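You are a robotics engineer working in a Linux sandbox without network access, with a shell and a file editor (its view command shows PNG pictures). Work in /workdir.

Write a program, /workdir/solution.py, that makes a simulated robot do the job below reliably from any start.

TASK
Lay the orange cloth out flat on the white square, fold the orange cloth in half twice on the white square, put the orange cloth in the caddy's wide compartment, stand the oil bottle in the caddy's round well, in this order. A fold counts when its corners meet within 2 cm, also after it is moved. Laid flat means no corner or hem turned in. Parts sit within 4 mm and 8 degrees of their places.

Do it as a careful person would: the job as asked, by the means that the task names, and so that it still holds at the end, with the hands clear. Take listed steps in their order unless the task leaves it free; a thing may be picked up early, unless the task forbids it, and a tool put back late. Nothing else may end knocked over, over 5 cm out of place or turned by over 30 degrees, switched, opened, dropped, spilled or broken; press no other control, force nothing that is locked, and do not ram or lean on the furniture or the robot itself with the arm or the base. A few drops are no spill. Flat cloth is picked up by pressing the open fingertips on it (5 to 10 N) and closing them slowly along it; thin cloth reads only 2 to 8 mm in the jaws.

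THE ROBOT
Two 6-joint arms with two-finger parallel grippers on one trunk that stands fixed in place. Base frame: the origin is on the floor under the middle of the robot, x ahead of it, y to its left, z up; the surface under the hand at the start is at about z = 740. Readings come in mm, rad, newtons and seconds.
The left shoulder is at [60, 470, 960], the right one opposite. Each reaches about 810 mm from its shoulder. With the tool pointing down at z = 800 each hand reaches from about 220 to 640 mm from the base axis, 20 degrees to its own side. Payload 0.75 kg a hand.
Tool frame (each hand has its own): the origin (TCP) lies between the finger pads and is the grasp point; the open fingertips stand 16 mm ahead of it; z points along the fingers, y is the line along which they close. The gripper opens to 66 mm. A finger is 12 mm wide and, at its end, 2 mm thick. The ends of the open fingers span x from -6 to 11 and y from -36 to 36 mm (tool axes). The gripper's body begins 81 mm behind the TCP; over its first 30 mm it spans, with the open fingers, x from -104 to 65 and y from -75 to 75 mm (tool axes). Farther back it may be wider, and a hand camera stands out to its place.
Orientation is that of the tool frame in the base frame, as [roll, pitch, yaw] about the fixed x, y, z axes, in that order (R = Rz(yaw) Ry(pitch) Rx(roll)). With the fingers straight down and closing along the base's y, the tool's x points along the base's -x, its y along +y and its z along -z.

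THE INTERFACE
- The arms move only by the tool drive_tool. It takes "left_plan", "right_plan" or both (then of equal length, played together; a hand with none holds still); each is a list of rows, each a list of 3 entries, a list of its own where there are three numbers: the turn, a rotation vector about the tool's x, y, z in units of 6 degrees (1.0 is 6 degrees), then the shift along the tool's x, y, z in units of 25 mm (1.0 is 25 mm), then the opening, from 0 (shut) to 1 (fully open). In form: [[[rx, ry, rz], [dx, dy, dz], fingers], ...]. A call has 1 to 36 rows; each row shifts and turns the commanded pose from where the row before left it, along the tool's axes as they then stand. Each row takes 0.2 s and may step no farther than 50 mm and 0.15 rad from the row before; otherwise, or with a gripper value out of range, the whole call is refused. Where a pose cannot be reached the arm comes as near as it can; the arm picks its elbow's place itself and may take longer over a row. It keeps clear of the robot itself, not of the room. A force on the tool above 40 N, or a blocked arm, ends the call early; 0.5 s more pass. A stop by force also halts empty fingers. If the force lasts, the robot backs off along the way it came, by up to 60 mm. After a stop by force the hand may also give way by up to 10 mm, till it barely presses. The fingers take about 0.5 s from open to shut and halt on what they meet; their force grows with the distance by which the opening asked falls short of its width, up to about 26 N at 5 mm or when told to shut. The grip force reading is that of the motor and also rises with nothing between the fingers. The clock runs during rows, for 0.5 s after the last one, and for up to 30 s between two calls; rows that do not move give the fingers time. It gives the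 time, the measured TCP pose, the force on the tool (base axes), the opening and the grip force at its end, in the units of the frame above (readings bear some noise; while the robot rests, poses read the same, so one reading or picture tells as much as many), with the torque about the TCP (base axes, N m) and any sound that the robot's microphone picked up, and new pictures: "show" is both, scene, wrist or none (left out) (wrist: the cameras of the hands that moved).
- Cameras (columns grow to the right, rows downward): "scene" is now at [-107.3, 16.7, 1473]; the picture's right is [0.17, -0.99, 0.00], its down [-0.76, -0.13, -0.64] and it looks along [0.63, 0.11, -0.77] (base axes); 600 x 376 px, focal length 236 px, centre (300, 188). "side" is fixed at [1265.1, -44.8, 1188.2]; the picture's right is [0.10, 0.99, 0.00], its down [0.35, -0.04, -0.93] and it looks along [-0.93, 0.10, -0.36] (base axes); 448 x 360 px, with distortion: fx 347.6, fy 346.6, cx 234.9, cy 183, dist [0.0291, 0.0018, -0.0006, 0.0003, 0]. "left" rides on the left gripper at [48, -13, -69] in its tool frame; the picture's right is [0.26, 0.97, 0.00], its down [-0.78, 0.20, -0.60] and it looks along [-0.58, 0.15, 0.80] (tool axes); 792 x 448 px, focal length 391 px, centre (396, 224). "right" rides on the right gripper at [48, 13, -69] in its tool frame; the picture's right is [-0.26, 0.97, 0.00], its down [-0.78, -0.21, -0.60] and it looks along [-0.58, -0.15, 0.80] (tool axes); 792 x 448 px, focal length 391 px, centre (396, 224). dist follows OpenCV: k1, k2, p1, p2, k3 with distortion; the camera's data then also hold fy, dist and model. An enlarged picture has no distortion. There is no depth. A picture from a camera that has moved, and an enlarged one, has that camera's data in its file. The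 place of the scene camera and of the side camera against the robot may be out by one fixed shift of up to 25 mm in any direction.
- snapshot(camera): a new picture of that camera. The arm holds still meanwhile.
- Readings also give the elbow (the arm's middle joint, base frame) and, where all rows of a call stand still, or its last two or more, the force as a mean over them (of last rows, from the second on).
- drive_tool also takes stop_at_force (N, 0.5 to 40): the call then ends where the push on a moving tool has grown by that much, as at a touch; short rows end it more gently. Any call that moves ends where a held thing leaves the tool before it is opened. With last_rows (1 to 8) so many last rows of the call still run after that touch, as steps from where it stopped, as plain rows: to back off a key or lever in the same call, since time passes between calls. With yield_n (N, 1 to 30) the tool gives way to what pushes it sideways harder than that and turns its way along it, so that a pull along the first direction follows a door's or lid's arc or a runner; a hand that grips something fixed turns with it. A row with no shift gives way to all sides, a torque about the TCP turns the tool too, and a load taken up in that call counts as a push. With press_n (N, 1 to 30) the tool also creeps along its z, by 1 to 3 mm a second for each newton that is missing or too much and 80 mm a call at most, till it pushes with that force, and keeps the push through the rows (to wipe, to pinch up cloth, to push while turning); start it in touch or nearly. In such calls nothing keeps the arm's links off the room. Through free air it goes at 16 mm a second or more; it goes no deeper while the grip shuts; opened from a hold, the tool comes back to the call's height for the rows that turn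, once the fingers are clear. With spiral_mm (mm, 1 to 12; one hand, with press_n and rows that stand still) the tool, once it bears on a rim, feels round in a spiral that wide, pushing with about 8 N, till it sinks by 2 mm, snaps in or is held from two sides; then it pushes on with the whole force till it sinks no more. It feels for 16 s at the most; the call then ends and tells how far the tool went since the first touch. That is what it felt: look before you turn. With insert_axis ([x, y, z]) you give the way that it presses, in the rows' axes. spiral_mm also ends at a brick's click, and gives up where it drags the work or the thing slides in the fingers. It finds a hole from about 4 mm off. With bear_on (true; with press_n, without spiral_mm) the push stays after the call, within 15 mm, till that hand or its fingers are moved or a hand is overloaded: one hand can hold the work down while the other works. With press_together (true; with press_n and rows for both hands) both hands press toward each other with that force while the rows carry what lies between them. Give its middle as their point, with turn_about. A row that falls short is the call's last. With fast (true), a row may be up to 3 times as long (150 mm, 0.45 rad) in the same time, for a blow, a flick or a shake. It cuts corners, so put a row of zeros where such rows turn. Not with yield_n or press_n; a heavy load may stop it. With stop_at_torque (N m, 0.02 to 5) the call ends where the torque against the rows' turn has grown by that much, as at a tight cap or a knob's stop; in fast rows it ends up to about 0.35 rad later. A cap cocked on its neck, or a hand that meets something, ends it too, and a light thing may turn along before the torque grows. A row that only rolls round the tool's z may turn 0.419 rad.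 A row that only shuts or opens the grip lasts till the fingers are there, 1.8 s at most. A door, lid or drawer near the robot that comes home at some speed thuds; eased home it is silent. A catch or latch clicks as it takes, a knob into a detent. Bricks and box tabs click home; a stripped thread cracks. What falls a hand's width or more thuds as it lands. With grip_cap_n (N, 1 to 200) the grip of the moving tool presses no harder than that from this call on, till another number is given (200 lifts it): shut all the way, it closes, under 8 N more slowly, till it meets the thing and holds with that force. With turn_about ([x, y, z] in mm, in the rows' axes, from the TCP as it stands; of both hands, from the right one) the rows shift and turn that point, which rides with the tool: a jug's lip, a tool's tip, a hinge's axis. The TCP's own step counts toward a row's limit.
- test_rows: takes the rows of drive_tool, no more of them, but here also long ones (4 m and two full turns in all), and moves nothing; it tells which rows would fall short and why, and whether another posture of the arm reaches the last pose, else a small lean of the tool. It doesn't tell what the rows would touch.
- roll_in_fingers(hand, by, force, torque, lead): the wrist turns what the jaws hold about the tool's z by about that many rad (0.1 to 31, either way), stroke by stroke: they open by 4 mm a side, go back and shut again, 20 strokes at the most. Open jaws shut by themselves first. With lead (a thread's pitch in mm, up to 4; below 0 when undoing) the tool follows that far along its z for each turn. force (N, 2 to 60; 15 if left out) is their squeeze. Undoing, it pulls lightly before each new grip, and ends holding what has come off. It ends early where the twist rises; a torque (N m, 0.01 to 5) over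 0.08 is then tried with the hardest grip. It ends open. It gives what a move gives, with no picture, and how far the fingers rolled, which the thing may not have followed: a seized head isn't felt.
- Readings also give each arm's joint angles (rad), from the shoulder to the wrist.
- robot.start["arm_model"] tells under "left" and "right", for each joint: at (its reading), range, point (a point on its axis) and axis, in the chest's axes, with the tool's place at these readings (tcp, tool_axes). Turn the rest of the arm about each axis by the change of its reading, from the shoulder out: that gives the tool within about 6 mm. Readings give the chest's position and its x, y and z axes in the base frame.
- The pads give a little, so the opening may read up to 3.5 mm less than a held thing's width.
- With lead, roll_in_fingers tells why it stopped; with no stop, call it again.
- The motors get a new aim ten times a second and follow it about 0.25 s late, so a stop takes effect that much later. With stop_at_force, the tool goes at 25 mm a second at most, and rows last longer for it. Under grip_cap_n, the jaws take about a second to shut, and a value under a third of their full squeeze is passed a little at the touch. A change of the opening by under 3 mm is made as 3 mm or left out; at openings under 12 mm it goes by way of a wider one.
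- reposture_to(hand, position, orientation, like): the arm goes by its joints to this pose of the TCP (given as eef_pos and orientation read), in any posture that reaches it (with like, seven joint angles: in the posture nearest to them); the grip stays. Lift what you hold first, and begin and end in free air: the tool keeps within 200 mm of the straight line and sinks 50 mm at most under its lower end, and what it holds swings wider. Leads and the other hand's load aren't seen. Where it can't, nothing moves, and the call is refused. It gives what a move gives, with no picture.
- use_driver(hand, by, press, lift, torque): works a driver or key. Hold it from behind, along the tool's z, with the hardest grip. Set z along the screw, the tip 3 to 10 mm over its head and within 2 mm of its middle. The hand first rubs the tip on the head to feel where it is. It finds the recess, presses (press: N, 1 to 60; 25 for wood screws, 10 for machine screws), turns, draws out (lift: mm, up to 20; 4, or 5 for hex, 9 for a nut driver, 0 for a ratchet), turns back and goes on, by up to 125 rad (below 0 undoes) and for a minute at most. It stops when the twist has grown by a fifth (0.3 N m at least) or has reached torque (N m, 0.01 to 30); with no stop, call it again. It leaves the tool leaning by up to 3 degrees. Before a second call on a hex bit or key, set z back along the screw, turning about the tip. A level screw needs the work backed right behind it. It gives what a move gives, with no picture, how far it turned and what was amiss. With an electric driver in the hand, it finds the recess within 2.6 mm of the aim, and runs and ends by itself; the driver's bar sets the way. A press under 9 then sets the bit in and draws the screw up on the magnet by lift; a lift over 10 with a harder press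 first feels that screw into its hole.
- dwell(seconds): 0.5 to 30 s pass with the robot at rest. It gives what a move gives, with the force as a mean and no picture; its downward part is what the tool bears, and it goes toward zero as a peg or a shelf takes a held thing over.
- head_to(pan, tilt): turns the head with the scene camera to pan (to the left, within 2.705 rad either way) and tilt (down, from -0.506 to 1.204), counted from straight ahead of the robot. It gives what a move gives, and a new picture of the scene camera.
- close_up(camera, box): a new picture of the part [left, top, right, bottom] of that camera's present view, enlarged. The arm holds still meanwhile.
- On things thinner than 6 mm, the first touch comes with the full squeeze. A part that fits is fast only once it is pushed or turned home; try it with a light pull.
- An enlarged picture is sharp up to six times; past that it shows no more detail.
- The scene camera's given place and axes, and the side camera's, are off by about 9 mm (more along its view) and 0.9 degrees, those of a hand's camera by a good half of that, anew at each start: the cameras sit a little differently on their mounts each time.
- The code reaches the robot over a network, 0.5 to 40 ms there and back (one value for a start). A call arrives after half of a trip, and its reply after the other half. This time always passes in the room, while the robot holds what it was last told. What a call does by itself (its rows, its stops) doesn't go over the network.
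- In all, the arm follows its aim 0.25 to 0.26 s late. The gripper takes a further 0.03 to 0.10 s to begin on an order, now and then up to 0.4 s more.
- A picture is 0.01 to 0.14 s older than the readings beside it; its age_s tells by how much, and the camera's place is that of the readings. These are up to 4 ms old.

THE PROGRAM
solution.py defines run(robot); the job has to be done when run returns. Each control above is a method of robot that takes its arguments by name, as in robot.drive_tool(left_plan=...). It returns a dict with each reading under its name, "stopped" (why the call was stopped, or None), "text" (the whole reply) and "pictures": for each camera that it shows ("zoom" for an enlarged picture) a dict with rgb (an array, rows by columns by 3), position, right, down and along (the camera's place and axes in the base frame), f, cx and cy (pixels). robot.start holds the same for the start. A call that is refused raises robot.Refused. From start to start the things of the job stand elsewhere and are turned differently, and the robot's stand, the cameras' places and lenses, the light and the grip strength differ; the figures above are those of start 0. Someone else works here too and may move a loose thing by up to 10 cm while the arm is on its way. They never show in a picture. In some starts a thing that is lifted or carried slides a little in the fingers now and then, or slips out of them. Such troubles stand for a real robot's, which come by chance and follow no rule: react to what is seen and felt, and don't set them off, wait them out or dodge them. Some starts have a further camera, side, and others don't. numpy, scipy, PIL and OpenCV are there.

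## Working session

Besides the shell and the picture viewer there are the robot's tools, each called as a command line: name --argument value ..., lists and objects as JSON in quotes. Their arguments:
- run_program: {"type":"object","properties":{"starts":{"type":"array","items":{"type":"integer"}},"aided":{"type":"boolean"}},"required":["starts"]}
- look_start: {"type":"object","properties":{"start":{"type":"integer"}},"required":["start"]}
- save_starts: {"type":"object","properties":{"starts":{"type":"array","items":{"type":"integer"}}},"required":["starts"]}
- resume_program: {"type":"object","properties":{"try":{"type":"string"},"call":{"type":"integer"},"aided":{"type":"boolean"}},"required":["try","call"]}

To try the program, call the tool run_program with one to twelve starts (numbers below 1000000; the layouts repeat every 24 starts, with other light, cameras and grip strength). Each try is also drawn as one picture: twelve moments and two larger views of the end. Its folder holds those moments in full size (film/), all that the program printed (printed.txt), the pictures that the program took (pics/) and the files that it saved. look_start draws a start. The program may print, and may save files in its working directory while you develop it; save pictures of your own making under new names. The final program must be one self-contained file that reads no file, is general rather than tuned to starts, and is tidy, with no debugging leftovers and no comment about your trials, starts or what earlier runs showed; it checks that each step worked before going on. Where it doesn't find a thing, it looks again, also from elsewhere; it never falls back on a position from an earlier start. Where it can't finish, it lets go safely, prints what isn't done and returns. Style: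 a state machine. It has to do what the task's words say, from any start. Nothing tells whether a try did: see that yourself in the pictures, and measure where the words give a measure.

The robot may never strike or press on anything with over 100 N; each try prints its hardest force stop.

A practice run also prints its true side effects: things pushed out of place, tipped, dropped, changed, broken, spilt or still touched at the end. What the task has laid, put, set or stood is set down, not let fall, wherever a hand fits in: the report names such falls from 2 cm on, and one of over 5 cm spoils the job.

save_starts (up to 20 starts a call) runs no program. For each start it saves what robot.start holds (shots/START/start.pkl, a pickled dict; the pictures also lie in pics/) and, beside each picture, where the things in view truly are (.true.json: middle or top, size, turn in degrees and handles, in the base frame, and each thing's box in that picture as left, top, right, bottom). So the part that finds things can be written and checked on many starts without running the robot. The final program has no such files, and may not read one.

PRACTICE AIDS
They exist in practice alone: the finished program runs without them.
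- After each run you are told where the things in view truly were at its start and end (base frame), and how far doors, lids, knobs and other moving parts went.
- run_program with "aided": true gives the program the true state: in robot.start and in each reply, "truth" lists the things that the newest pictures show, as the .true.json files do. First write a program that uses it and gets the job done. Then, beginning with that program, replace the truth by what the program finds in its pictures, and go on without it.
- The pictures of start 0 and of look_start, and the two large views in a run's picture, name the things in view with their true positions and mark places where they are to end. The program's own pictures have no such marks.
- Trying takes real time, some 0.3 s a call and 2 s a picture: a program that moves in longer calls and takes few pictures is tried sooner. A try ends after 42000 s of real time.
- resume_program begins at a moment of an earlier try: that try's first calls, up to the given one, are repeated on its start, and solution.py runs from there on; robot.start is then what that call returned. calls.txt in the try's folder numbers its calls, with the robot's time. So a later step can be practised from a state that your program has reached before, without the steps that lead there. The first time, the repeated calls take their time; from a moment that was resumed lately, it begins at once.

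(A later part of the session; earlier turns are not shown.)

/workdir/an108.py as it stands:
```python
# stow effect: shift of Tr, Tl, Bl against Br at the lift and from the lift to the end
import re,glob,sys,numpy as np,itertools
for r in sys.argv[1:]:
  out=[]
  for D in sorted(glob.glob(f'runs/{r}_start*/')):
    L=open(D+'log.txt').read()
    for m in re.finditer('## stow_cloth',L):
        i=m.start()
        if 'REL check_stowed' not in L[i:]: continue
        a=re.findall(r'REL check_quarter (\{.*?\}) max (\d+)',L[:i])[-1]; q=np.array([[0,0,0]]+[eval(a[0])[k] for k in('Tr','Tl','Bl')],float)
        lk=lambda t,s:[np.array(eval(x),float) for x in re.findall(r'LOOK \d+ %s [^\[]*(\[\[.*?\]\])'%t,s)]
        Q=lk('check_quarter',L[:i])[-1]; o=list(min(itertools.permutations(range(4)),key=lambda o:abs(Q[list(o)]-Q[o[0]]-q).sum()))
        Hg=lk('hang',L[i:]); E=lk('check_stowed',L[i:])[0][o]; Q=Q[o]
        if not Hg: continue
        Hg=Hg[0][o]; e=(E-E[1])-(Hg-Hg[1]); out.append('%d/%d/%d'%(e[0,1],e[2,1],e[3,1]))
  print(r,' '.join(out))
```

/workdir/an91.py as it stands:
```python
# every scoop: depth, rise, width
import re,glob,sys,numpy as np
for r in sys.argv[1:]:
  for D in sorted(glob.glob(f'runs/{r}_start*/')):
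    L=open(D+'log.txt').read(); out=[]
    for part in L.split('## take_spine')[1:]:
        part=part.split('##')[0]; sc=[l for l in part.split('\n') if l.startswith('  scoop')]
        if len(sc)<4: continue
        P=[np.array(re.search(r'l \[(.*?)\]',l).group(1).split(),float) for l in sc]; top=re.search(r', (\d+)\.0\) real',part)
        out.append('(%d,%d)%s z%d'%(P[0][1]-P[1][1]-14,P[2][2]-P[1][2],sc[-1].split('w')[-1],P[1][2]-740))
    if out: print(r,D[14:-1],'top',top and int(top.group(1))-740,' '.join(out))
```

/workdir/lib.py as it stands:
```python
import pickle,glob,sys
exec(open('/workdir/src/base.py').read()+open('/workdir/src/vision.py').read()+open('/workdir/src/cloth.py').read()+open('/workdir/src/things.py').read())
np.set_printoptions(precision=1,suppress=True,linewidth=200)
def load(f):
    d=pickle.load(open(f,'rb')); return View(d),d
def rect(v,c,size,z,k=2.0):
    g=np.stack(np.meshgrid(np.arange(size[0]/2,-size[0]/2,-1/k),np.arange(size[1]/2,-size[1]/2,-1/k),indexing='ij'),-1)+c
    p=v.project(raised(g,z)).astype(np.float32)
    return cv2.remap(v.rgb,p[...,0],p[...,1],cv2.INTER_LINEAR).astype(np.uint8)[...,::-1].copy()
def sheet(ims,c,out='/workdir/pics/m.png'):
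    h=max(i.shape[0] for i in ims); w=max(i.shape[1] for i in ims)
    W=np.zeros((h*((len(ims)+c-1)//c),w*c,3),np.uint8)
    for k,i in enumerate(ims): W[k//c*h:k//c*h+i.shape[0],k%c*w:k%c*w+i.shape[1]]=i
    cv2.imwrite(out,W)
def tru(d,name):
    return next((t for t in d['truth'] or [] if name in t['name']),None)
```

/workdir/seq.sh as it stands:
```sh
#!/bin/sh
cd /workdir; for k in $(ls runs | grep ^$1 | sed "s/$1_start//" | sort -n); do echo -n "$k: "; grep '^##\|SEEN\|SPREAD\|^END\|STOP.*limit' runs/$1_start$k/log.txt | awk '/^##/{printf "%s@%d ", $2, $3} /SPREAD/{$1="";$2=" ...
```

run_program --starts '[178,180,186,191,202,204,210,215,107,131,109,133]' --aided true

```text
start 178: the program ran to its end; ended at 287 s after 187 calls; force stops 0; side effects: none; picture: runs/071_start178/film.png
truly, at the start (base frame, mm): orange cloth middle [535.0, -362.0, 762.0], its own corners [[576.0, -358.0, 741.0], [517.0, -273.0, 741.0], [608.0, -326.0, 783.0], [471.0, -487.0, 741.0]], 22% lying open; white square top [600.0, 10.0, 740.0], turned -90.0 degrees; caddy's wide compartment top [575.0, 340.0, 746.0], turned -90.0 degrees; brown oil bottle middle [597.0, 520.0, 797.0], turned -93.0 degrees
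truly, at the end (base frame, mm): orange cloth middle [571.0, 340.0, 750.0], its own corners [[649.0, 278.0, 747.0], [647.0, 272.0, 755.0], [646.0, 267.0, 755.0], [651.0, 276.0, 754.0]], 27% lying open; white square top [600.0, 10.0, 740.0], turned -90.0 degrees; caddy's wide compartment top [575.0, 340.0, 746.0], turned -90.0 degrees; brown oil bottle middle [597.0, 520.0, 797.0], turned -93.0 degrees; wooden care caddy middle [600.0, 340.0, 760.0], turned -90.0 degrees; cutlery insert leaflet middle [831.0, 70.0, 558.0], turned -90.0 degrees

start 180: the program ran to its end; ended at 228 s after 143 calls; force stops 0; side effects: none; picture: runs/071_start180/film.png
truly, at the start (base frame, mm): orange cloth middle [587.0, -316.0, 760.0], its own corners [[632.0, -327.0, 741.0], [594.0, -217.0, 741.0], [642.0, -306.0, 763.0], [489.0, -402.0, 741.0]], 22% lying open; white square top [600.0, 10.0, 740.0], turned -90.0 degrees; caddy's wide compartment top [575.0, 340.0, 746.0], turned -90.0 degrees; brown oil bottle middle [567.0, 529.0, 797.0], turned -84.0 degrees
truly, at the end (base frame, mm): orange cloth middle [569.0, 359.0, 750.0], its own corners [[652.0, 310.0, 756.0], [651.0, 286.0, 751.0], [650.0, 282.0, 753.0], [634.0, 297.0, 750.0]], 27% lying open; white square top [600.0, 10.0, 740.0], turned -90.0 degrees; caddy's wide compartment top [575.0, 340.0, 746.0], turned -90.0 degrees; brown oil bottle middle [567.0, 529.0, 797.0], turned -84.0 degrees; wooden care caddy middle [600.0, 340.0, 760.0], turned -90.0 degrees

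start 186: the program ran to its end; ended at 254 s after 169 calls; force stops 0; side effects: none; picture: runs/071_start186/film.png
truly, at the start (base frame, mm): orange cloth middle [565.0, -333.0, 758.0], its own corners [[610.0, -333.0, 741.0], [553.0, -245.0, 741.0], [634.0, -325.0, 766.0], [493.0, -448.0, 741.0]], 23% lying open; white square top [600.0, 10.0, 740.0], turned -90.0 degrees; caddy's wide compartment top [575.0, 340.0, 746.0], turned -90.0 degrees; brown oil bottle middle [567.0, 513.0, 797.0], turned -103.0 degrees
truly, at the end (base frame, mm): orange cloth middle [575.0, 341.0, 750.0], its own corners [[635.0, 262.0, 750.0], [635.0, 264.0, 747.0], [653.0, 268.0, 753.0], [649.0, 267.0, 753.0]], 27% lying open; white square top [600.0, 10.0, 740.0], turned -90.0 degrees; caddy's wide compartment top [575.0, 340.0, 746.0], turned -90.0 degrees; brown oil bottle middle [567.0, 513.0, 797.0], turned -103.0 degrees; wooden care caddy middle [600.0, 340.0, 760.0], turned -90.0 degrees; cutlery insert leaflet middle [831.0, 70.0, 558.0], turned -90.0 degrees

start 191: the program ran to its end; ended at 302 s after 192 calls; force stops 0; side effects: none; picture: runs/071_start191/film.png
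truly, at the start (base frame, mm): orange cloth middle [555.0, -325.0, 757.0], its own corners [[602.0, -327.0, 741.0], [532.0, -243.0, 741.0], [492.0, -267.0, 744.0], [532.0, -482.0, 741.0]], 27% lying open; white square top [600.0, 10.0, 740.0], turned -90.0 degrees; caddy's wide compartment top [575.0, 340.0, 746.0], turned -90.0 degrees; brown oil bottle middle [586.0, 497.0, 797.0], turned -94.0 degrees
truly, at the end (base frame, mm): orange cloth middle [543.0, -19.0, 743.0], its own corners [[403.0, -171.0, 758.0], [682.0, -169.0, 749.0], [696.0, 130.0, 741.0], [428.0, 106.0, 741.0]], 95% lying open; white square top [600.0, 10.0, 740.0], turned -90.0 degrees; caddy's wide compartment top [575.0, 340.0, 746.0], turned -90.0 degrees; brown oil bottle middle [586.0, 497.0, 797.0], turned -94.0 degrees; wooden care caddy middle [600.0, 340.0, 760.0], turned -90.0 degrees

start 202: the program ran to its end; ended at 279 s after 183 calls; force stops 0; side effects: none; picture: runs/071_start202/film.png
truly, at the start (base frame, mm): orange cloth middle [535.0, -362.0, 762.0], its own corners [[576.0, -358.0, 741.0], [517.0, -273.0, 741.0], [608.0, -326.0, 783.0], [471.0, -487.0, 741.0]], 22% lying open; white square top [600.0, 10.0, 740.0], turned -90.0 degrees; caddy's wide compartment top [575.0, 340.0, 746.0], turned -90.0 degrees; brown oil bottle middle [597.0, 520.0, 797.0], turned -93.0 degrees
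truly, at the end (base frame, mm): orange cloth middle [562.0, 347.0, 750.0], its own corners [[631.0, 275.0, 764.0], [634.0, 277.0, 750.0], [634.0, 274.0, 752.0], [631.0, 275.0, 757.0]], 26% lying open; white square top [600.0, 10.0, 740.0], turned -90.0 degrees; caddy's wide compartment top [575.0, 340.0, 746.0], turned -90.0 degrees; brown oil bottle middle [597.0, 520.0, 797.0], turned -93.0 degrees; wooden care caddy middle [600.0, 340.0, 760.0], turned -90.0 degrees

start 204: the program ran to its end; ended at 278 s after 177 calls; force stops 0; side effects: none; picture: runs/071_start204/film.png
truly, at the start (base frame, mm): orange cloth middle [587.0, -316.0, 760.0], its own corners [[631.0, -327.0, 741.0], [594.0, -217.0, 741.0], [642.0, -306.0, 763.0], [489.0, -402.0, 741.0]], 22% lying open; white square top [600.0, 10.0, 740.0], turned -90.0 degrees; caddy's wide compartment top [575.0, 340.0, 746.0], turned -90.0 degrees; brown oil bottle middle [567.0, 528.0, 797.0], turned -84.0 degrees
truly, at the end (base frame, mm): orange cloth middle [576.0, 351.0, 750.0], its own corners [[650.0, 281.0, 759.0], [646.0, 278.0, 749.0], [647.0, 274.0, 752.0], [645.0, 276.0, 759.0]], 26% lying open; white square top [600.0, 10.0, 740.0], turned -90.0 degrees; caddy's wide compartment top [575.0, 340.0, 746.0], turned -90.0 degrees; brown oil bottle middle [567.0, 528.0, 797.0], turned -84.0 degrees; wooden care caddy middle [600.0, 340.0, 760.0], turned -90.0 degrees

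start 210: the program ran to its end; ended at 261 s after 171 calls; force stops 0; side effects: none; picture: runs/071_start210/film.png
truly, at the start (base frame, mm): orange cloth middle [565.0, -333.0, 758.0], its own corners [[610.0, -333.0, 741.0], [553.0, -245.0, 741.0], [634.0, -325.0, 766.0], [493.0, -448.0, 741.0]], 23% lying open; white square top [600.0, 10.0, 740.0], turned -90.0 degrees; caddy's wide compartment top [575.0, 340.0, 746.0], turned -90.0 degrees; brown oil bottle middle [567.0, 513.0, 797.0], turned -103.0 degrees
truly, at the end (base frame, mm): orange cloth middle [568.0, 344.0, 750.0], its own corners [[641.0, 277.0, 747.0], [643.0, 275.0, 753.0], [641.0, 269.0, 752.0], [645.0, 273.0, 748.0]], 27% lying open; white square top [600.0, 10.0, 740.0], turned -90.0 degrees; caddy's wide compartment top [575.0, 340.0, 746.0], turned -90.0 degrees; brown oil bottle middle [567.0, 513.0, 797.0], turned -103.0 degrees; wooden care caddy middle [600.0, 340.0, 760.0], turned -90.0 degrees

start 215: the program ran to its end; ended at 310 s after 197 calls; force stops 0; side effects: none; picture: runs/071_start215/film.png
truly, at the start (base frame, mm): orange cloth middle [555.0, -325.0, 757.0], its own corners [[602.0, -328.0, 741.0], [532.0, -244.0, 741.0], [492.0, -267.0, 744.0], [532.0, -482.0, 741.0]], 27% lying open; white square top [600.0, 10.0, 740.0], turned -90.0 degrees; caddy's wide compartment top [575.0, 340.0, 746.0], turned -90.0 degrees; brown oil bottle middle [587.0, 497.0, 797.0], turned -94.0 degrees
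truly, at the end (base frame, mm): orange cloth middle [565.0, 358.0, 751.0], its own corners [[636.0, 288.0, 755.0], [640.0, 300.0, 761.0], [636.0, 281.0, 752.0], [639.0, 290.0, 755.0]], 25% lying open; white square top [600.0, 10.0, 740.0], turned -90.0 degrees; caddy's wide compartment top [575.0, 340.0, 746.0], turned -90.0 degrees; brown oil bottle middle [587.0, 497.0, 797.0], turned -94.0 degrees; wooden care caddy middle [600.0, 340.0, 760.0], turned -90.0 degrees; cutlery insert leaflet middle [831.0, 70.0, 558.0], turned -90.0 degrees

start 107: the program ran to its end; ended at 259 s after 163 calls; force stops 0; side effects: none; picture: runs/071_start107/film.png
truly, at the start (base frame, mm): orange cloth middle [500.0, -407.0, 759.0], its own corners [[553.0, -402.0, 741.0], [499.0, -300.0, 741.0], [449.0, -411.0, 776.0], [479.0, -518.0, 741.0]], 26% lying open; white square top [500.0, -90.0, 740.0], turned -90.0 degrees; caddy's wide compartment top [475.0, 240.0, 746.0], turned -90.0 degrees; brown oil bottle middle [464.0, 423.0, 797.0], turned -123.0 degrees
truly, at the end (base frame, mm): orange cloth middle [458.0, 246.0, 751.0], its own corners [[546.0, 178.0, 747.0], [518.0, 172.0, 747.0], [535.0, 194.0, 753.0], [543.0, 180.0, 749.0]], 27% lying open; white square top [500.0, -90.0, 740.0], turned -90.0 degrees; caddy's wide compartment top [475.0, 240.0, 746.0], turned -90.0 degrees; brown oil bottle middle [464.0, 423.0, 797.0], turned -123.0 degrees; wooden care caddy middle [500.0, 240.0, 760.0], turned -90.0 degrees; cutlery insert leaflet middle [731.0, -30.0, 558.0], turned -90.0 degrees

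start 131: the program ran to its end; ended at 292 s after 183 calls; force stops 0; side effects: none; picture: runs/071_start131/film.png
truly, at the start (base frame, mm): orange cloth middle [501.0, -407.0, 759.0], its own corners [[553.0, -402.0, 741.0], [499.0, -300.0, 741.0], [449.0, -411.0, 776.0], [480.0, -518.0, 741.0]], 26% lying open; white square top [500.0, -90.0, 740.0], turned -90.0 degrees; caddy's wide compartment top [475.0, 240.0, 746.0], turned -90.0 degrees; brown oil bottle middle [464.0, 424.0, 797.0], turned -123.0 degrees
truly, at the end (base frame, mm): orange cloth middle [466.0, 245.0, 750.0], its own corners [[530.0, 171.0, 764.0], [515.0, 180.0, 751.0], [527.0, 159.0, 754.0], [527.0, 161.0, 751.0]], 26% lying open; white square top [500.0, -90.0, 740.0], turned -90.0 degrees; caddy's wide compartment top [467.0, 245.0, 746.0], turned -91.0 degrees; brown oil bottle middle [464.0, 424.0, 797.0], turned -123.0 degrees; wooden care caddy middle [492.0, 244.0, 760.0], turned -91.0 degrees; cutlery insert leaflet middle [731.0, -30.0, 558.0], turned -90.0 degrees

start 109: the program ran to its end; ended at 234 s after 151 calls; force stops 0; side effects: none; picture: runs/071_start109/film.png
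truly, at the start (base frame, mm): orange cloth middle [493.0, -355.0, 760.0], its own corners [[526.0, -351.0, 741.0], [468.0, -251.0, 741.0], [531.0, -281.0, 757.0], [457.0, -427.0, 773.0]], 24% lying open; white square top [550.0, 10.0, 740.0], turned -90.0 degrees; caddy's wide compartment top [525.0, 340.0, 746.0], turned -90.0 degrees; brown oil bottle middle [532.0, 503.0, 797.0], turned -74.0 degrees; wooden care caddy middle [550.0, 340.0, 760.0], turned -90.0 degrees
truly, at the end (base frame, mm): orange cloth middle [528.0, 347.0, 749.0], its own corners [[590.0, 262.0, 753.0], [589.0, 273.0, 760.0], [590.0, 266.0, 747.0], [590.0, 264.0, 752.0]], 26% lying open; white square top [550.0, 10.0, 740.0], turned -90.0 degrees; caddy's wide compartment top [525.0, 340.0, 746.0], turned -90.0 degrees; brown oil bottle middle [532.0, 503.0, 797.0], turned -74.0 degrees; wooden care caddy middle [550.0, 340.0, 760.0], turned -90.0 degrees; cutlery insert leaflet middle [781.0, 70.0, 558.0], turned -90.0 degrees

start 133: the program ran to its end; ended at 345 s after 220 calls; force stops 0; side effects: none; picture: runs/071_start133/film.png
truly, at the start (base frame, mm): orange cloth middle [493.0, -355.0, 760.0], its own corners [[526.0, -351.0, 741.0], [468.0, -251.0, 741.0], [531.0, -281.0, 757.0], [457.0, -427.0, 773.0]], 24% lying open; white square top [550.0, 10.0, 740.0], turned -90.0 degrees; caddy's wide compartment top [525.0, 340.0, 746.0], turned -90.0 degrees; brown oil bottle middle [532.0, 502.0, 797.0], turned -74.0 degrees
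truly, at the end (base frame, mm): orange cloth middle [524.0, 332.0, 750.0], its own corners [[596.0, 255.0, 754.0], [601.0, 271.0, 750.0], [591.0, 258.0, 747.0], [594.0, 256.0, 748.0]], 26% lying open; white square top [550.0, 10.0, 740.0], turned -90.0 degrees; caddy's wide compartment top [525.0, 340.0, 746.0], turned -90.0 degrees; brown oil bottle middle [532.0, 502.0, 797.0], turned -74.0 degrees; wooden care caddy middle [550.0, 340.0, 760.0], turned -90.0 degrees; cutlery insert leaflet middle [781.0, 70.0, 558.0], turned -90.0 degrees
```

```bash
cd /workdir; python3 an105.py 071; python3 an108.py 071; python3 an91.py 071; ./seq.sh 071 | grep '^[0-9]*:'; for d in runs/071_start*; do echo $d $(grep -E 'REL check_(quarter|stowed)|SEEN' $d/log.txt | sed -E 's/REL check_(.).*max /\1/; s/ *SEEN ([0-9]+).*/(\1)/' | uniq | tr '\n' ' '); done
```

```text
071/210 S600, 10 w295 |half Tr-Br   6  -1 Tl-Bl   5   0 tilt0.23|end-Br y   8 reach677 lag   0   1|Br moved   0   0|Tl-Tr  -5  -7 Bl-Br   9   0 sp10
071/204 S600, 10 w297 |half Tr-Br   3  -3 Tl-Bl   5  -4 tilt0.22|end-Br y   9 reach679 lag  -2   3|Br moved   1  -1|Tl-Tr  -5   5 Bl-Br   0   2 sp11
071/202 S600, 10 w294 |half Tr-Br  -1  -6 Tl-Bl   5  -8 tilt0.24|end-Br y   0 reach683 lag   1   1|Br moved   0  -2|Tl-Tr  -4  -4 Bl-Br  -1 -10 sp18
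071/186 S600, 10 w317 |half Tr-Br   1   1 Tl-Bl   3  -5 tilt0.12|end-Br y   7 reach703 lag   3   1|Br moved  -4  -1|Tl-Tr  15   5 Bl-Br  18   4 sp20
071/180 S600, 10 w295 |half Tr-Br   2  -1 Tl-Bl   0  -3 tilt0.25|end-Br y   7 reach677 lag   0   1|Br moved  -3  -2|Tl-Tr -19   4 Bl-Br  -3  11 sp19
071/178 S600, 10 w296 |half Tr-Br   2   1 Tl-Bl   5   0 tilt0.25|end-Br y   4 reach686 lag   0  -1|Br moved  -2  -1|Tl-Tr  -7 -16 Bl-Br   4  -8 sp18
071/215 S590, 20 w313 |half Tr-Br  -2   2 Tl-Bl  -1  -2 tilt0.14|end-Br y   9 reach680 lag   0   0|Br moved  -2  -2|Tl-Tr  -2   0 Bl-Br   6  11 sp15
071/133 S550, 10 w312 |half Tr-Br   3  -2 Tl-Bl   4   0 tilt0.12|end-Br y   9 reach671 lag   1   0|Br moved  -3   0|Tl-Tr   3  -2 Bl-Br  14  10 sp17
071/109 S550, 10 w317 |half Tr-Br  -1   3 Tl-Bl   8  -3 tilt0.09|end-Br y   9 reach668 lag   0   1|Br moved  -2   0|Tl-Tr  -1  -2 Bl-Br  -1  23 sp26
071/131 S500,-90 w315 |half Tr-Br   3  -1 Tl-Bl -15 -23 tilt0.10|end-Br y  20 reach730 lag   3   1|Br moved  -2  -1|Tl-Tr -15  19 Bl-Br   4   6 sp24
071/107 S500,-90 w318 |half Tr-Br  33   4 Tl-Bl  10   4 tilt0.08|end-Br y  16 reach735 lag   0  -1|Br moved  -7  -2|Tl-Tr  -3  -5 Bl-Br  22   8 sp32
071 -3/4/3 1/0/-15 1/2/5 -1/0/2 2/8/2 2/6/7 0/0/1 -2/5/5 2/-2/0 2/3/0 -10/-2/-3
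071 107 top 27 (17,10)0.0 z16 (20,7)2.0 z17 (20,8)2.6 z16 (21,7)2.3 z15 (22,11)8.2 z15
071 109 top 23 (16,9)2.8 z14 (20,8)3.9 z13
071 131 top 19 (16,7)2.0 z17 (19,7)8.7 z17
071 133 top 20 (15,10)9.0 z14
071 178 top 22 (18,8)0.0 z18 (21,8)0.0 z19 (19,7)0.0 z18 (24,8)2.5 z18 (25,6)2.5 z18 (27,5)2.9 z17
071 180 top 23 (16,10)3.5 z15
071 186 top 16 (19,10)4.1 z16
071 202 top 24 (18,9)6.0 z17
071 204 top 16 (20,10)0.0 z17 (22,10)3.9 z16
071 210 top 20 (17,9)3.5 z17
071 215 top 24 (17,8)1.9 z17 (19,6)2.9 z17 (17,6)2.3 z17 (20,7)2.7 z17 (19,3)3.1 z17
107: tip@19 lay_kite@28 t apex@54 TOW hem@77 AWAY smooth@100 fold_once@117 fold_twice@133 [10,33,313,317,318,323] pat_corner@148 quarter@161 [6,13,13,24,29,32] check@161 SEEN14 spine@168 quarter@180 [6,14,15,24,28,31] spine@184 quarter@196 [6,14,15,25,28,31] spine@200 quarter@212 [6,14,16,26,28,31] spine@216 quarter@228 [5,14,16,27,29,31] spine@232 stow_cloth@243 stowed@251 [4,16,20,26,28,28] [4,16,20,26,28,28] layers@253 SEEN18 bottle@258 END
109: tip@19 lay_kite@28 t drop_anchor@38 tip@40 lay_kite@50 t apex@75 TOW smooth@99 hem@111 AWAY smooth@131 fold_once@140 fold_twice@158 [10,13,311,314,314,317] pat_corner@171 quarter@186 [2,5,5,23,24,26] check@186 SEEN25 spine@193 quarter@205 [2,5,5,23,24,26] spine@208 stow_cloth@218 stowed@226 [2,5,7,12,13,14] [2,5,7,12,13,14] layers@229 SEEN11 bottle@234 END
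131: tip@19 lay_kite@28 t apex@54 TOW hem@78 AWAY hem@101 hem@118 AWAY smooth@141 hem@150 AWAY smooth@172 tug@181 fold_once@190 fold_twice@208 [3,28,292,293,315,316] pat_corner@227 quarter@242 [2,9,10,23,23,24] check@242 SEEN16 spine@249 quarter@261 [2,9,10,23,23,24] spine@265 stow_cloth@276 stowed@284 [3,15,16,21,22,24] [3,15,16,21,22,24] layers@287 SEEN13 bottle@292 END
133: tip@19 lay_kite@29 t drop_anchor@38 tip@40 lay_kite@49 t drop_anchor@58 tip@60 lay_kite@70 t drop_anchor@78 tip@80 lay_kite@92 t apex@119 drop_anchor@124 tip@126 lay_kite@139 t apex@166 TOW hem@188 TOW smooth@209 hem@227 AWAY smooth@249 fold_once@266 fold_twice@284 [3,4,312,312,314,314] pat_corner@298 quarter@313 [5,7,11,16,17,17] check@313 SEEN15 spine@320 stow_cloth@330 stowed@338 [3,6,9,16,16,17] [3,6,9,16,16,17] layers@340 SEEN8 bottle@345 END
178: tip@19 lay_kite@27 t apex@54 TOW smooth@77 hem@90 AWAY smooth@111 tug@120 fold_once@129 fold_twice@147 [5,9,295,295,296,296] pat_corner@161 quarter@176 [6,7,10,11,17,18] check@176 SEEN17 spine@183 quarter@195 [6,6,9,12,18,18] spine@198 quarter@210 [6,6,9,12,18,18] spine@214 quarter@226 [6,7,9,12,18,18] spine@230 quarter@241 [6,6,10,11,17,17] spine@245 quarter@257 [6,7,10,11,17,17] spine@261 stow_cloth@271 stowed@279 [5,5,7,10,10,13] [5,5,7,10,10,13] layers@282 SEEN11 bottle@287 END
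180: tip@18 lay_kite@28 t apex@54 TOW hem@78 TOW smooth@98 smooth@117 tug@129 fold_once@140 fold_twice@156 [3,14,292,293,295,296] pat_corner@180 quarter@195 [2,12,13,19,19,19] check@195 SEEN18 spine@202 stow_cloth@212 stowed@220 [4,20,22,23,24,28] [4,20,22,23,24,28] layers@222 SEEN24 bottle@227 END
186: tip@18 lay_kite@28 t drop_anchor@38 tip@40 lay_kite@53 t apex@82 TOW smooth@105 smooth@113 hem@121 AWAY smooth@148 tug@165 fold_once@174 fold_twice@192 [7,8,311,312,316,317] pat_corner@206 quarter@221 [2,4,15,16,19,20] check@221 SEEN20 spine@228 stow_cloth@238 stowed@246 [3,4,15,15,19,19] [3,4,15,15,19,19] layers@249 SEEN9 bottle@254 END
191: tip@18 lay_kite@28 t apex@58 drop_anchor@63 tip@65 lay_kite@79 miss_tip@82 tip@84 lay_kite@95 t drop_anchor@104 tip@106 lay_kite@115 t apex@141 TOW tip@160 lay_kite@171 miss_tip@180 tip@182 lay_kite@192 t drop_anchor@202 tip@204 lay_kite@213 t apex@240 TOW hem@263 AWAY smooth@286 END
202: tip@18 lay_kite@27 t apex@54 TOW tip@75 lay_kite@85 t apex@111 TOW smooth@135 hem@156 AWAY smooth@181 tug@190 fold_once@199 fold_twice@217 [7,11,286,292,294,300] pat_corner@231 quarter@246 [6,8,10,13,15,18] check@246 SEEN18 spine@253 stow_cloth@263 stowed@271 [3,5,7,7,12,14] [3,5,7,7,12,14] layers@274 SEEN7 bottle@279 END
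204: tip@18 lay_kite@27 t apex@54 TOW smooth@78 smooth@89 hem@100 TOW smooth@121 hem@140 AWAY smooth@162 tug@172 fold_once@181 fold_twice@199 [5,6,293,296,297,300] pat_corner@213 quarter@229 [4,4,8,9,10,11] check@229 SEEN11 spine@236 quarter@247 [4,7,9,9,11,11] spine@251 stow_cloth@261 stowed@269 [5,7,7,10,10,11] [5,7,7,10,10,11] layers@272 SEEN7 bottle@277 END
210: tip@18 lay_kite@28 t drop_anchor@39 tip@41 lay_kite@54 t drop_anchor@63 tip@65 lay_kite@74 t apex@100 TOW smooth@124 hem@142 AWAY smooth@162 tug@171 fold_once@181 fold_twice@199 [5,7,295,295,296,296] pat_corner@213 quarter@228 [4,7,9,9,10,10] check@228 SEEN15 spine@235 stow_cloth@245 stowed@253 [5,5,6,6,6,9] [5,5,6,6,6,9] layers@255 SEEN12 bottle@260 END
215: tip@18 miss_tip@31 tip@32 lay_kite@41 t apex@68 TOW hem@95 AWAY smooth@116 hem@133 AWAY smooth@159 fold_once@169 fold_twice@187 [8,16,309,311,311,313] pat_corner@201 quarter@216 [2,3,4,14,14,15] check@216 SEEN26 spine@223 quarter@235 [2,3,4,14,14,15] spine@238 quarter@250 [2,3,4,14,14,15] spine@254 quarter@266 [2,3,4,14,15,16] spine@269 quarter@281 [1,3,4,13,14,14] spine@284 stow_cloth@295 stowed@302 [3,7,9,11,14,21] [3,7,9,11,14,21] layers@305 SEEN13 bottle@310 END
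runs/071_start107 q32 (14) q31 s28 (18)
runs/071_start109 q26 (25) q26 s14 (11)
runs/071_start131 q24 (16) q24 s24 (13)
runs/071_start133 q17 (15) s17 (8)
runs/071_start178 q18 (17) q18 q17 s13 (11)
runs/071_start180 q19 (18) s28 (24)
runs/071_start186 q20 (20) s19 (9)
runs/071_start191
runs/071_start202 q18 (18) s14 (7)
runs/071_start204 q11 (11) q11 s11 (7)
runs/071_start210 q10 (15) s9 (12)
runs/071_start215 q15 (26) q15 q16 q14 s21 (13)
```

```bash
cd /workdir; cat src/job_look.py src/job_fold.py
```

```text
# ---------------------------------------------------------------- the job

NEAR, FAR = (3, 0), (2, 1)  # the corners for the left and the right hand
TIME_LIMIT, REFOLD_LIMIT = 2200.0, 1400.0  # seconds
CORNERS_MEET = (18.5, 18.5, 20.5, 23.5)  # how far apart they may look, at the first and at later folds
TURNED_IN = 9.5  # a corner that looks cut off by more is folded
CURLED = {3: 4.3, 0: 6.0}  # a near corner that looks cut off by more points up
SCOOPS = ((0, 14, 12, 3.3), (-8, 17, 12, 3.3), (8, 15, 11, 3.3), (-16, 19, 11, 3.3), (14, 20, 10, 2.8),
          (0, 23, 9, 2.8), (-8, 22, 4, 2.0), (0, 28, 0, 2.0))  # place along the fold, depth, rise and thinnest hold


class Job:
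    """A state machine: each state is a method that acts, checks the outcome and gives the next state, or None."""

    STEPS = ("lay the cloth flat on the square", "fold it in half twice", "put it in the caddy", "stand the bottle in the well")
    HEAD_POSES = ((0.0, 0.85), (-0.25, 0.95), (0.25, 0.75))

    def __init__(self, robot):
        self.robot = robot
        self.arms = Arms(robot)
        self.eyes = Eyes(robot, self.arms)
        self.handler = Handler(self.arms)
        self.done = [False] * len(self.STEPS)
        self.spent = collections.Counter()
        self.random = np.random.default_rng(0)
        self.square, self.view, self.cloth = None, None, None
        self.well, self.caddy_yaw, self.grip = None, 0.0, None
        self.just_held, self.flaps, self.cuts = [], [], None
        self.wear = np.zeros(4)  # how often each corner has been pinched
        self.spine_end, self.lower_corner, self.inset = None, None, 0.0

    def run(self):
        state = self.find_square
        while state and (self.arms.last["time_s"] < TIME_LIMIT or self.done[0]):
            try:
                state = state()
            except self.robot.Refused:
                state = self.start_over if self.spend("refusal", 3) else None
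        try:
            self.free_hands()
            self.step_aside()
            self.park(["right"])
        except self.robot.Refused:
            print("Not done: take the hands clear")
        for step, done in zip(self.STEPS, self.done):
            if not done:
                print("Not done:", step)

    def spend(self, what, most):
        """Counts an attempt; False once there have been too many."""
        self.spent[what] += 1
        return self.spent[what] <= most

    def begin_anew(self):
        self.done = [False] * len(self.STEPS)
        self.spent["lay"] = self.spent["short"] = 0

    def free_hands(self):
        if self.grip:
            self.leave_bottle()
        if self.handler.held:
            self.handler.let_go(list(self.handler.held))

    def start_over(self):
        for hand in HANDS:
            self.arms.take_over(hand)
        self.free_hands()
        return self.find_square if self.square is None else self.take_bottle if self.done[2] else self.survey

    # ------------------------------------------------------------ moving about and looking

    def park(self, hands=HANDS, wide=True):
        """Lifts the hands and takes them to the sides, out of the scene camera's way."""
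        paths = {}
        for hand in hands:
            tip, axes = self.arms.aim(hand)
            place = np.array([340.0, 470.0 * SIDE[hand], 1010.0])
            if not wide:
                place = np.array([np.clip(tip[0], 330.0, 520.0), self.square[1] + 250.0 * SIDE[hand], 900.0])
                place[1] = SIDE[hand] * max(SIDE[hand] * place[1], 230.0)
            if norm(tip - place) > 30:
                paths[hand] = [(raised(tip, max(tip[2], 840.0)), axes), (place, attitude(-0.3 * SIDE[hand]), 36.0)]
        if paths:
            self.arms.move(paths, speed=240)
        for hand in hands:
            if hand in self.arms.unsure or norm(self.arms.miss(hand)) > 14:
                self.arms.take_over(hand)

    def step_aside(self):
        """Takes the left hand out of the view of the caddy and the bottle."""
        tip, axes = self.arms.aim("left")
        place = np.array([290.0, 610.0, 1030.0])
        if norm(tip - place) > 30:
            self.arms.move({"left": [(raised(tip, max(tip[2], 930.0)), axes), (place, attitude(0.5))]}, speed=240)

    def find_square(self):
        """Finds the white square, and from the hands' pictures of it how the arms and cameras truly sit."""
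        self.park()
        self.eyes.turn_head(*self.HEAD_POSES[self.spent["square"]])
        middle = rough_square(self.eyes.scene(raised(rectangle(np.array([520.0, 20.0]), (680, 800)), TABLE)))
        if middle is not None:
            scene = self.eyes.scene(raised(rectangle(middle, SQUARE + 130), TABLE))
            self.square = self.eyes.calibrate(middle, scene, self.shots_around(middle))
        if self.square is not None:
            return self.take_tip
        return self.find_square if self.spend("square", len(self.HEAD_POSES) - 1) else None

    def shots_around(self, middle):
        shots = {hand: [] for hand in HANDS}
        for around, distance, height in ((1.6, 370, 260), (2.4, 270, 330), (1.4, 250, 280), (1.8, 220, 180)):
            paths = {}
            for hand in HANDS:
                tip = raised(middle + distance * heading(SIDE[hand] * around), TABLE + height + 20 * self.spent["square"])
                tip[0] = np.clip(tip[0], 290.0, 560.0)
                toward = middle - tip[:2]
                paths[hand] = [(tip, attitude(bearing(toward), np.arctan2(norm(toward), height) - 0.42), FULL_OPEN)]
            self.arms.move(paths, speed=240)
            self.arms.rest(HANDS, show="wrist")
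            for hand in HANDS:
                shots[hand].append(self.eyes.raw_wrist(hand))
        return shots

    def see_cloth(self):
        zone = rectangle(self.square + [0, -170], (680, 820))
        outline = orange_outline(self.eyes.scene(raised(zone, TABLE)), self.square)
        if outline is not None:
            low, high = outline.points.min(0), outline.points.max(0)
            zone = rectangle((low + high) / 2, np.maximum(high - low + 70, (200, 460)))
            self.view = self.eyes.scene(raised(zone, TABLE))
            outline = orange_outline(self.view, self.square) or outline
        self.cloth = outline
        return outline

    def look_down(self, hand, place, back, z, tilt):
        """A hand's picture from above a place."""
        yaw = radial(hand, place)
        spot, tip = place - back * heading(yaw), self.arms.aim(hand)[0]
        height = max(z, TABLE + BOTTLE_HEIGHT + 45)
        self.arms.move({hand: [(raised(tip, max(tip[2], height)),),
                               (raised(spot, height), attitude(yaw, tilt), FULL_OPEN), (raised(spot, z),)]})
        self.arms.rest([hand], show="wrist")
        return self.eyes.wrist(hand)

    def look_beside(self, hand, corner, yaw, floor, back, height):
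        """A hand's close-up of the folded cloth's corners, from low on their right."""
        tip = raised(corner - [0, back], floor + height)
        self.arms.move({hand: [(tip + (60 + 1.5 * height) * UP, attitude(np.pi / 2), FULL_OPEN), (tip,)]})
        self.arms.rest([hand], show="wrist")
        view = self.eyes.close_up(hand, self.eyes.wrist(hand), raised(rectangle(corner + [-7, 17], (90, 100)), floor))
        return Stack(view, corner, yaw, floor)

    def caddy_views(self):
        """Pictures of the caddy and the bottle: the scene camera's, and as long as more are wanted, the left hand's."""
        self.step_aside()
        yield self.see_caddy()
        for offset in ((20, 420), (100, 300), (-60, 560)):
            view = self.look_down("left", self.square + offset, 0.0, TABLE + 300, 0.55)
            self.note_caddy(view)
            yield view
        self.step_aside()

    def see_caddy(self):
        view = self.eyes.scene(raised(rectangle(self.square + [20, 420], (520, 560)), CADDY_TOP))
        self.note_caddy(view)
        return view

    def note_caddy(self, view):
        """Finds the well and the caddy's heading; a well that is hidden keeps its last place."""
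        well = find_well(view, self.square + [100, 330], 140)
        if well is not None:
            self.well, self.caddy_yaw = well, caddy_yaw(view, well)

    def find_caddy(self):
        return any(self.well is not None for _ in self.caddy_views())

    def on_table(self, pinch):
        offset = pinch.middle - self.square
        return bool(pinch.stance) and offset[0] > 14 - TABLE_FRONT and offset[1] > 14 - TABLE_RIGHT

    # ------------------------------------------------------------ states that fold the cloth and put it away

    def fold_once(self):
        """Lifted by the middles of its side hems, the cloth hangs in half; it is laid down so, spine first."""
        arms, sheet = self.arms, Sheet(self.cloth)
        corners = [self.cloth.hem_end(corner, other) for corner, other in zip(sheet.corners, sheet.corners[::-1])]
        pinches = []
        for hand, near, far in (("left", 3, 2), ("right", 0, 1)):
            along = unit(corners[far] - corners[near])
            middle = (corners[near] + corners[far]) / 2
            pinches.append(Pinch.along_hem(hand, middle, along, self.cloth.middle - middle, 11.0, 40.0, True))
        if not all(map(self.on_table, pinches)):
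            return self.take_hem
        if pinches[0].yaw < 0:
            pinches[0].face_about()  # the left hand needs half a turn to the right for the second fold
        if not self.handler.pinch(pinches):
            self.handler.let_go(HANDS)
            return self.survey
        self.inset = self.cloth.depth(arms.pose("left")[0])
        span = norm(arms.pose("left")[0] - arms.pose("right")[0])
        room = (SQUARE - np.mean(sheet.sides[1::2])) / 2 - 8
        end = np.array([max(self.square[0] - 158, 345.0 if self.square[1] > -30 else 0.0),
                        self.square[1] + np.clip(60 - self.square[1], 8 - room, room)])
        start = np.array([np.clip(self.farthest(720.0, end[1]), end[0] + 200, end[0] + 300), end[1]])
        if not self.handler.lay(start, end, np.mean(sheet.sides[::2]) / 2 - 15, span + 6, ease=4.0, slack=11.0):
            self.handler.let_go(HANDS)
            return self.survey
        self.spine_end = arms.pose("right")[0][:2]
        self.handler.let_go(["right"], sweep=(-22.0, 0.0))
        return self.fold_twice

    def fold_twice(self):
        """The left hand, which has kept its hold, folds the strip's left half onto the right one."""
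        self.park(["right"])
        sheet = Sheet(self.cloth) if self.see_cloth() else None
        start = self.arms.pose("left")[0][:2]
        along = unit(self.spine_end - start)
        edge = sheet and crossing((start, along), (sheet.corners[0], unit(sheet.corners[1] - sheet.corners[0])))
        if edge is None or norm(edge - self.spine_end) > 35 or not 125 < sheet.sides[0] < 175:
            self.handler.let_go(["left"])
            return self.survey
        stretch = max(norm(edge - SHOULDER["left"][:2]) - 707, 0.0)  # the longest reach swings the flap farther
        flare = np.clip((sheet.corners[1] - sheet.corners[0]) @ along, -4.5, 5.5)  # the free corners are the ones to meet
        allowance = np.array([3.4, 1.7] if norm(self.spine_end - start) > 282 else [8.9, -0.8])  # for a long or a short strip
        self.handler.fan(edge + turned(allowance + [1.2 * flare - self.inset - stretch / 4, -flare], bearing(along)))
        self.spent["spine"], self.lower_corner = 0, sheet.corners[1]
        return self.pat_corner

    def pat_corner(self):
        """A finger smooths down the four corners, where a curled one would prop up the others."""
        self.step_aside()
        if self.see_cloth() is None:
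            return self.survey
        sheet = Sheet(self.cloth)
        pinch = Pinch("right", sheet.corners[1] - 3.0 * sheet.inward[1], sheet.inward[1], FULL_OPEN)
        if self.on_table(pinch):
            self.handler.smooth([pinch])
            self.park(["right"])
        return self.check_quarter

    def check_quarter(self):
        self.step_aside()
        if self.see_cloth() is None:
            return self.survey
        sides = Sheet(self.cloth).sides
        if sides.min() < 130 or sides.max() > 185:
            return self.survey
        return self.take_spine if self.done[1] else self.check_corners

    def judge_fold(self, spread):
        """Notes whether the corners meet. True if they don't, and there is time to fold anew."""
        self.done[1] = spread < CORNERS_MEET[min(self.spent["refold"], len(CORNERS_MEET) - 1)]
        self.spent["refold"] += not self.done[1]
        return not self.done[1] and self.arms.last["time_s"] < REFOLD_LIMIT

    def check_corners(self):
        """A flap that lies short shows in a close-up; one that juts out hides the rest, but has widened the outline."""
        sheet = Sheet(self.cloth)
        jut = max((self.lower_corner - sheet.corners[1]) @ heading(sheet.yaw + np.pi / 2), 0.0)
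        stack = self.look_beside("right", sheet.corners[1], sheet.yaw, TABLE, 55.0, 25.0)
        self.park(["right"])
        spread = max(stack.corner_spread(), np.hypot(1.5 * jut, Stack.HEIGHT))
        return self.shake_out if self.judge_fold(spread) else self.take_spine

    def shake_out(self):
        """A fold that has missed is undone by a pleat of its top corner, to be made anew."""
        self.begin_anew()
        if self.see_cloth() is None:
            return self.survey
        sheet = Sheet(self.cloth)
        pinch = Pinch("right", sheet.corners[1] + 24 * sheet.inward[1], sheet.inward[1], 33.0)
        return self.draw_out(pinch) if self.on_table(pinch) else self.take_tip

    def take_spine(self):
        """The left hand takes the middle of the last fold, which faces the caddy and wraps all the layers."""
        if not self.find_caddy():
            return None
        if not self.spend("spine", len(SCOOPS)):
            return self.shake_out
        corners = Sheet(self.cloth).corners
        aside, depth, rise, thinnest = SCOOPS[self.spent["spine"] - 1]
        along = unit(corners[2] - corners[3])
        self.handler.scoop(corners[2:].mean(0) + aside * along, turned(along, -np.pi / 2), depth, rise)
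        if self.handler.holds("left") and self.arms.width("left") > thinnest:
            return self.stow_cloth
        self.handler.slip_off(["left"])
        return self.check_quarter

    def stow_cloth(self):
        """Trailing behind the hand, the folded cloth slides over the caddy's wall and sinks into the compartment.

        The hand stays high till the end has left the wall, which would else whip over and fold forward.
        It rights itself on the way, since a leaning gripper would reach as far as the bottle.
        """
        arms = self.arms
        tip, axes = arms.aim("left")
        arms.move({"left": [(raised(tip[:2] - 30 * unit(axes[:2, 2]), TABLE + 38),)]}, speed=110)
        middle, way = self.well - WELL_TO_COMPARTMENT * heading(self.caddy_yaw), heading(self.caddy_yaw + np.pi / 2)
        path = ((-175, 75, SCOOP_LEAN), (-60, 72, 0.7), (12, 72, 0.4), (55, 34, 0.08))
        self.handler.put_down({"left": [(raised(middle + gone * way, TABLE + height), leant(attitude(self.caddy_yaw), -way, lean))
                                        for gone, height, lean in path]}, 100)
        self.handler.let_go(["left"], floor=CADDY_FLOOR + 6)
        return self.check_stowed

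    def check_stowed(self):
        """A quarter that covers the middle of the compartment's floor lies within its walls."""
        self.step_aside()
        if self.see_cloth():
            return self.check_quarter
        if len(covered_floor(self.see_caddy(), self.well, self.caddy_yaw)) < 6:
            return self.survey
        self.done[2] = True
        return self.check_layers if self.done[1] else self.take_bottle

    def check_layers(self):
        """A fold that has come apart in the caddy is taken out by a pleat of its top corner, to be made anew."""
        corner = self.well + turned(STOWED_CORNER - [WELL_TO_COMPARTMENT, 0], self.caddy_yaw)
        if not self.judge_fold(self.look_beside("left", corner, self.caddy_yaw, CADDY_FLOOR, 46.0, 50.0).hem_spread()):
            return self.take_bottle
        self.begin_anew()
        inward = heading(self.caddy_yaw + 0.75 * np.pi)
        return self.bring(Pinch("left", corner + 30 * inward, inward, 33.0, floor=CADDY_FLOOR + 2), 230.0)
```

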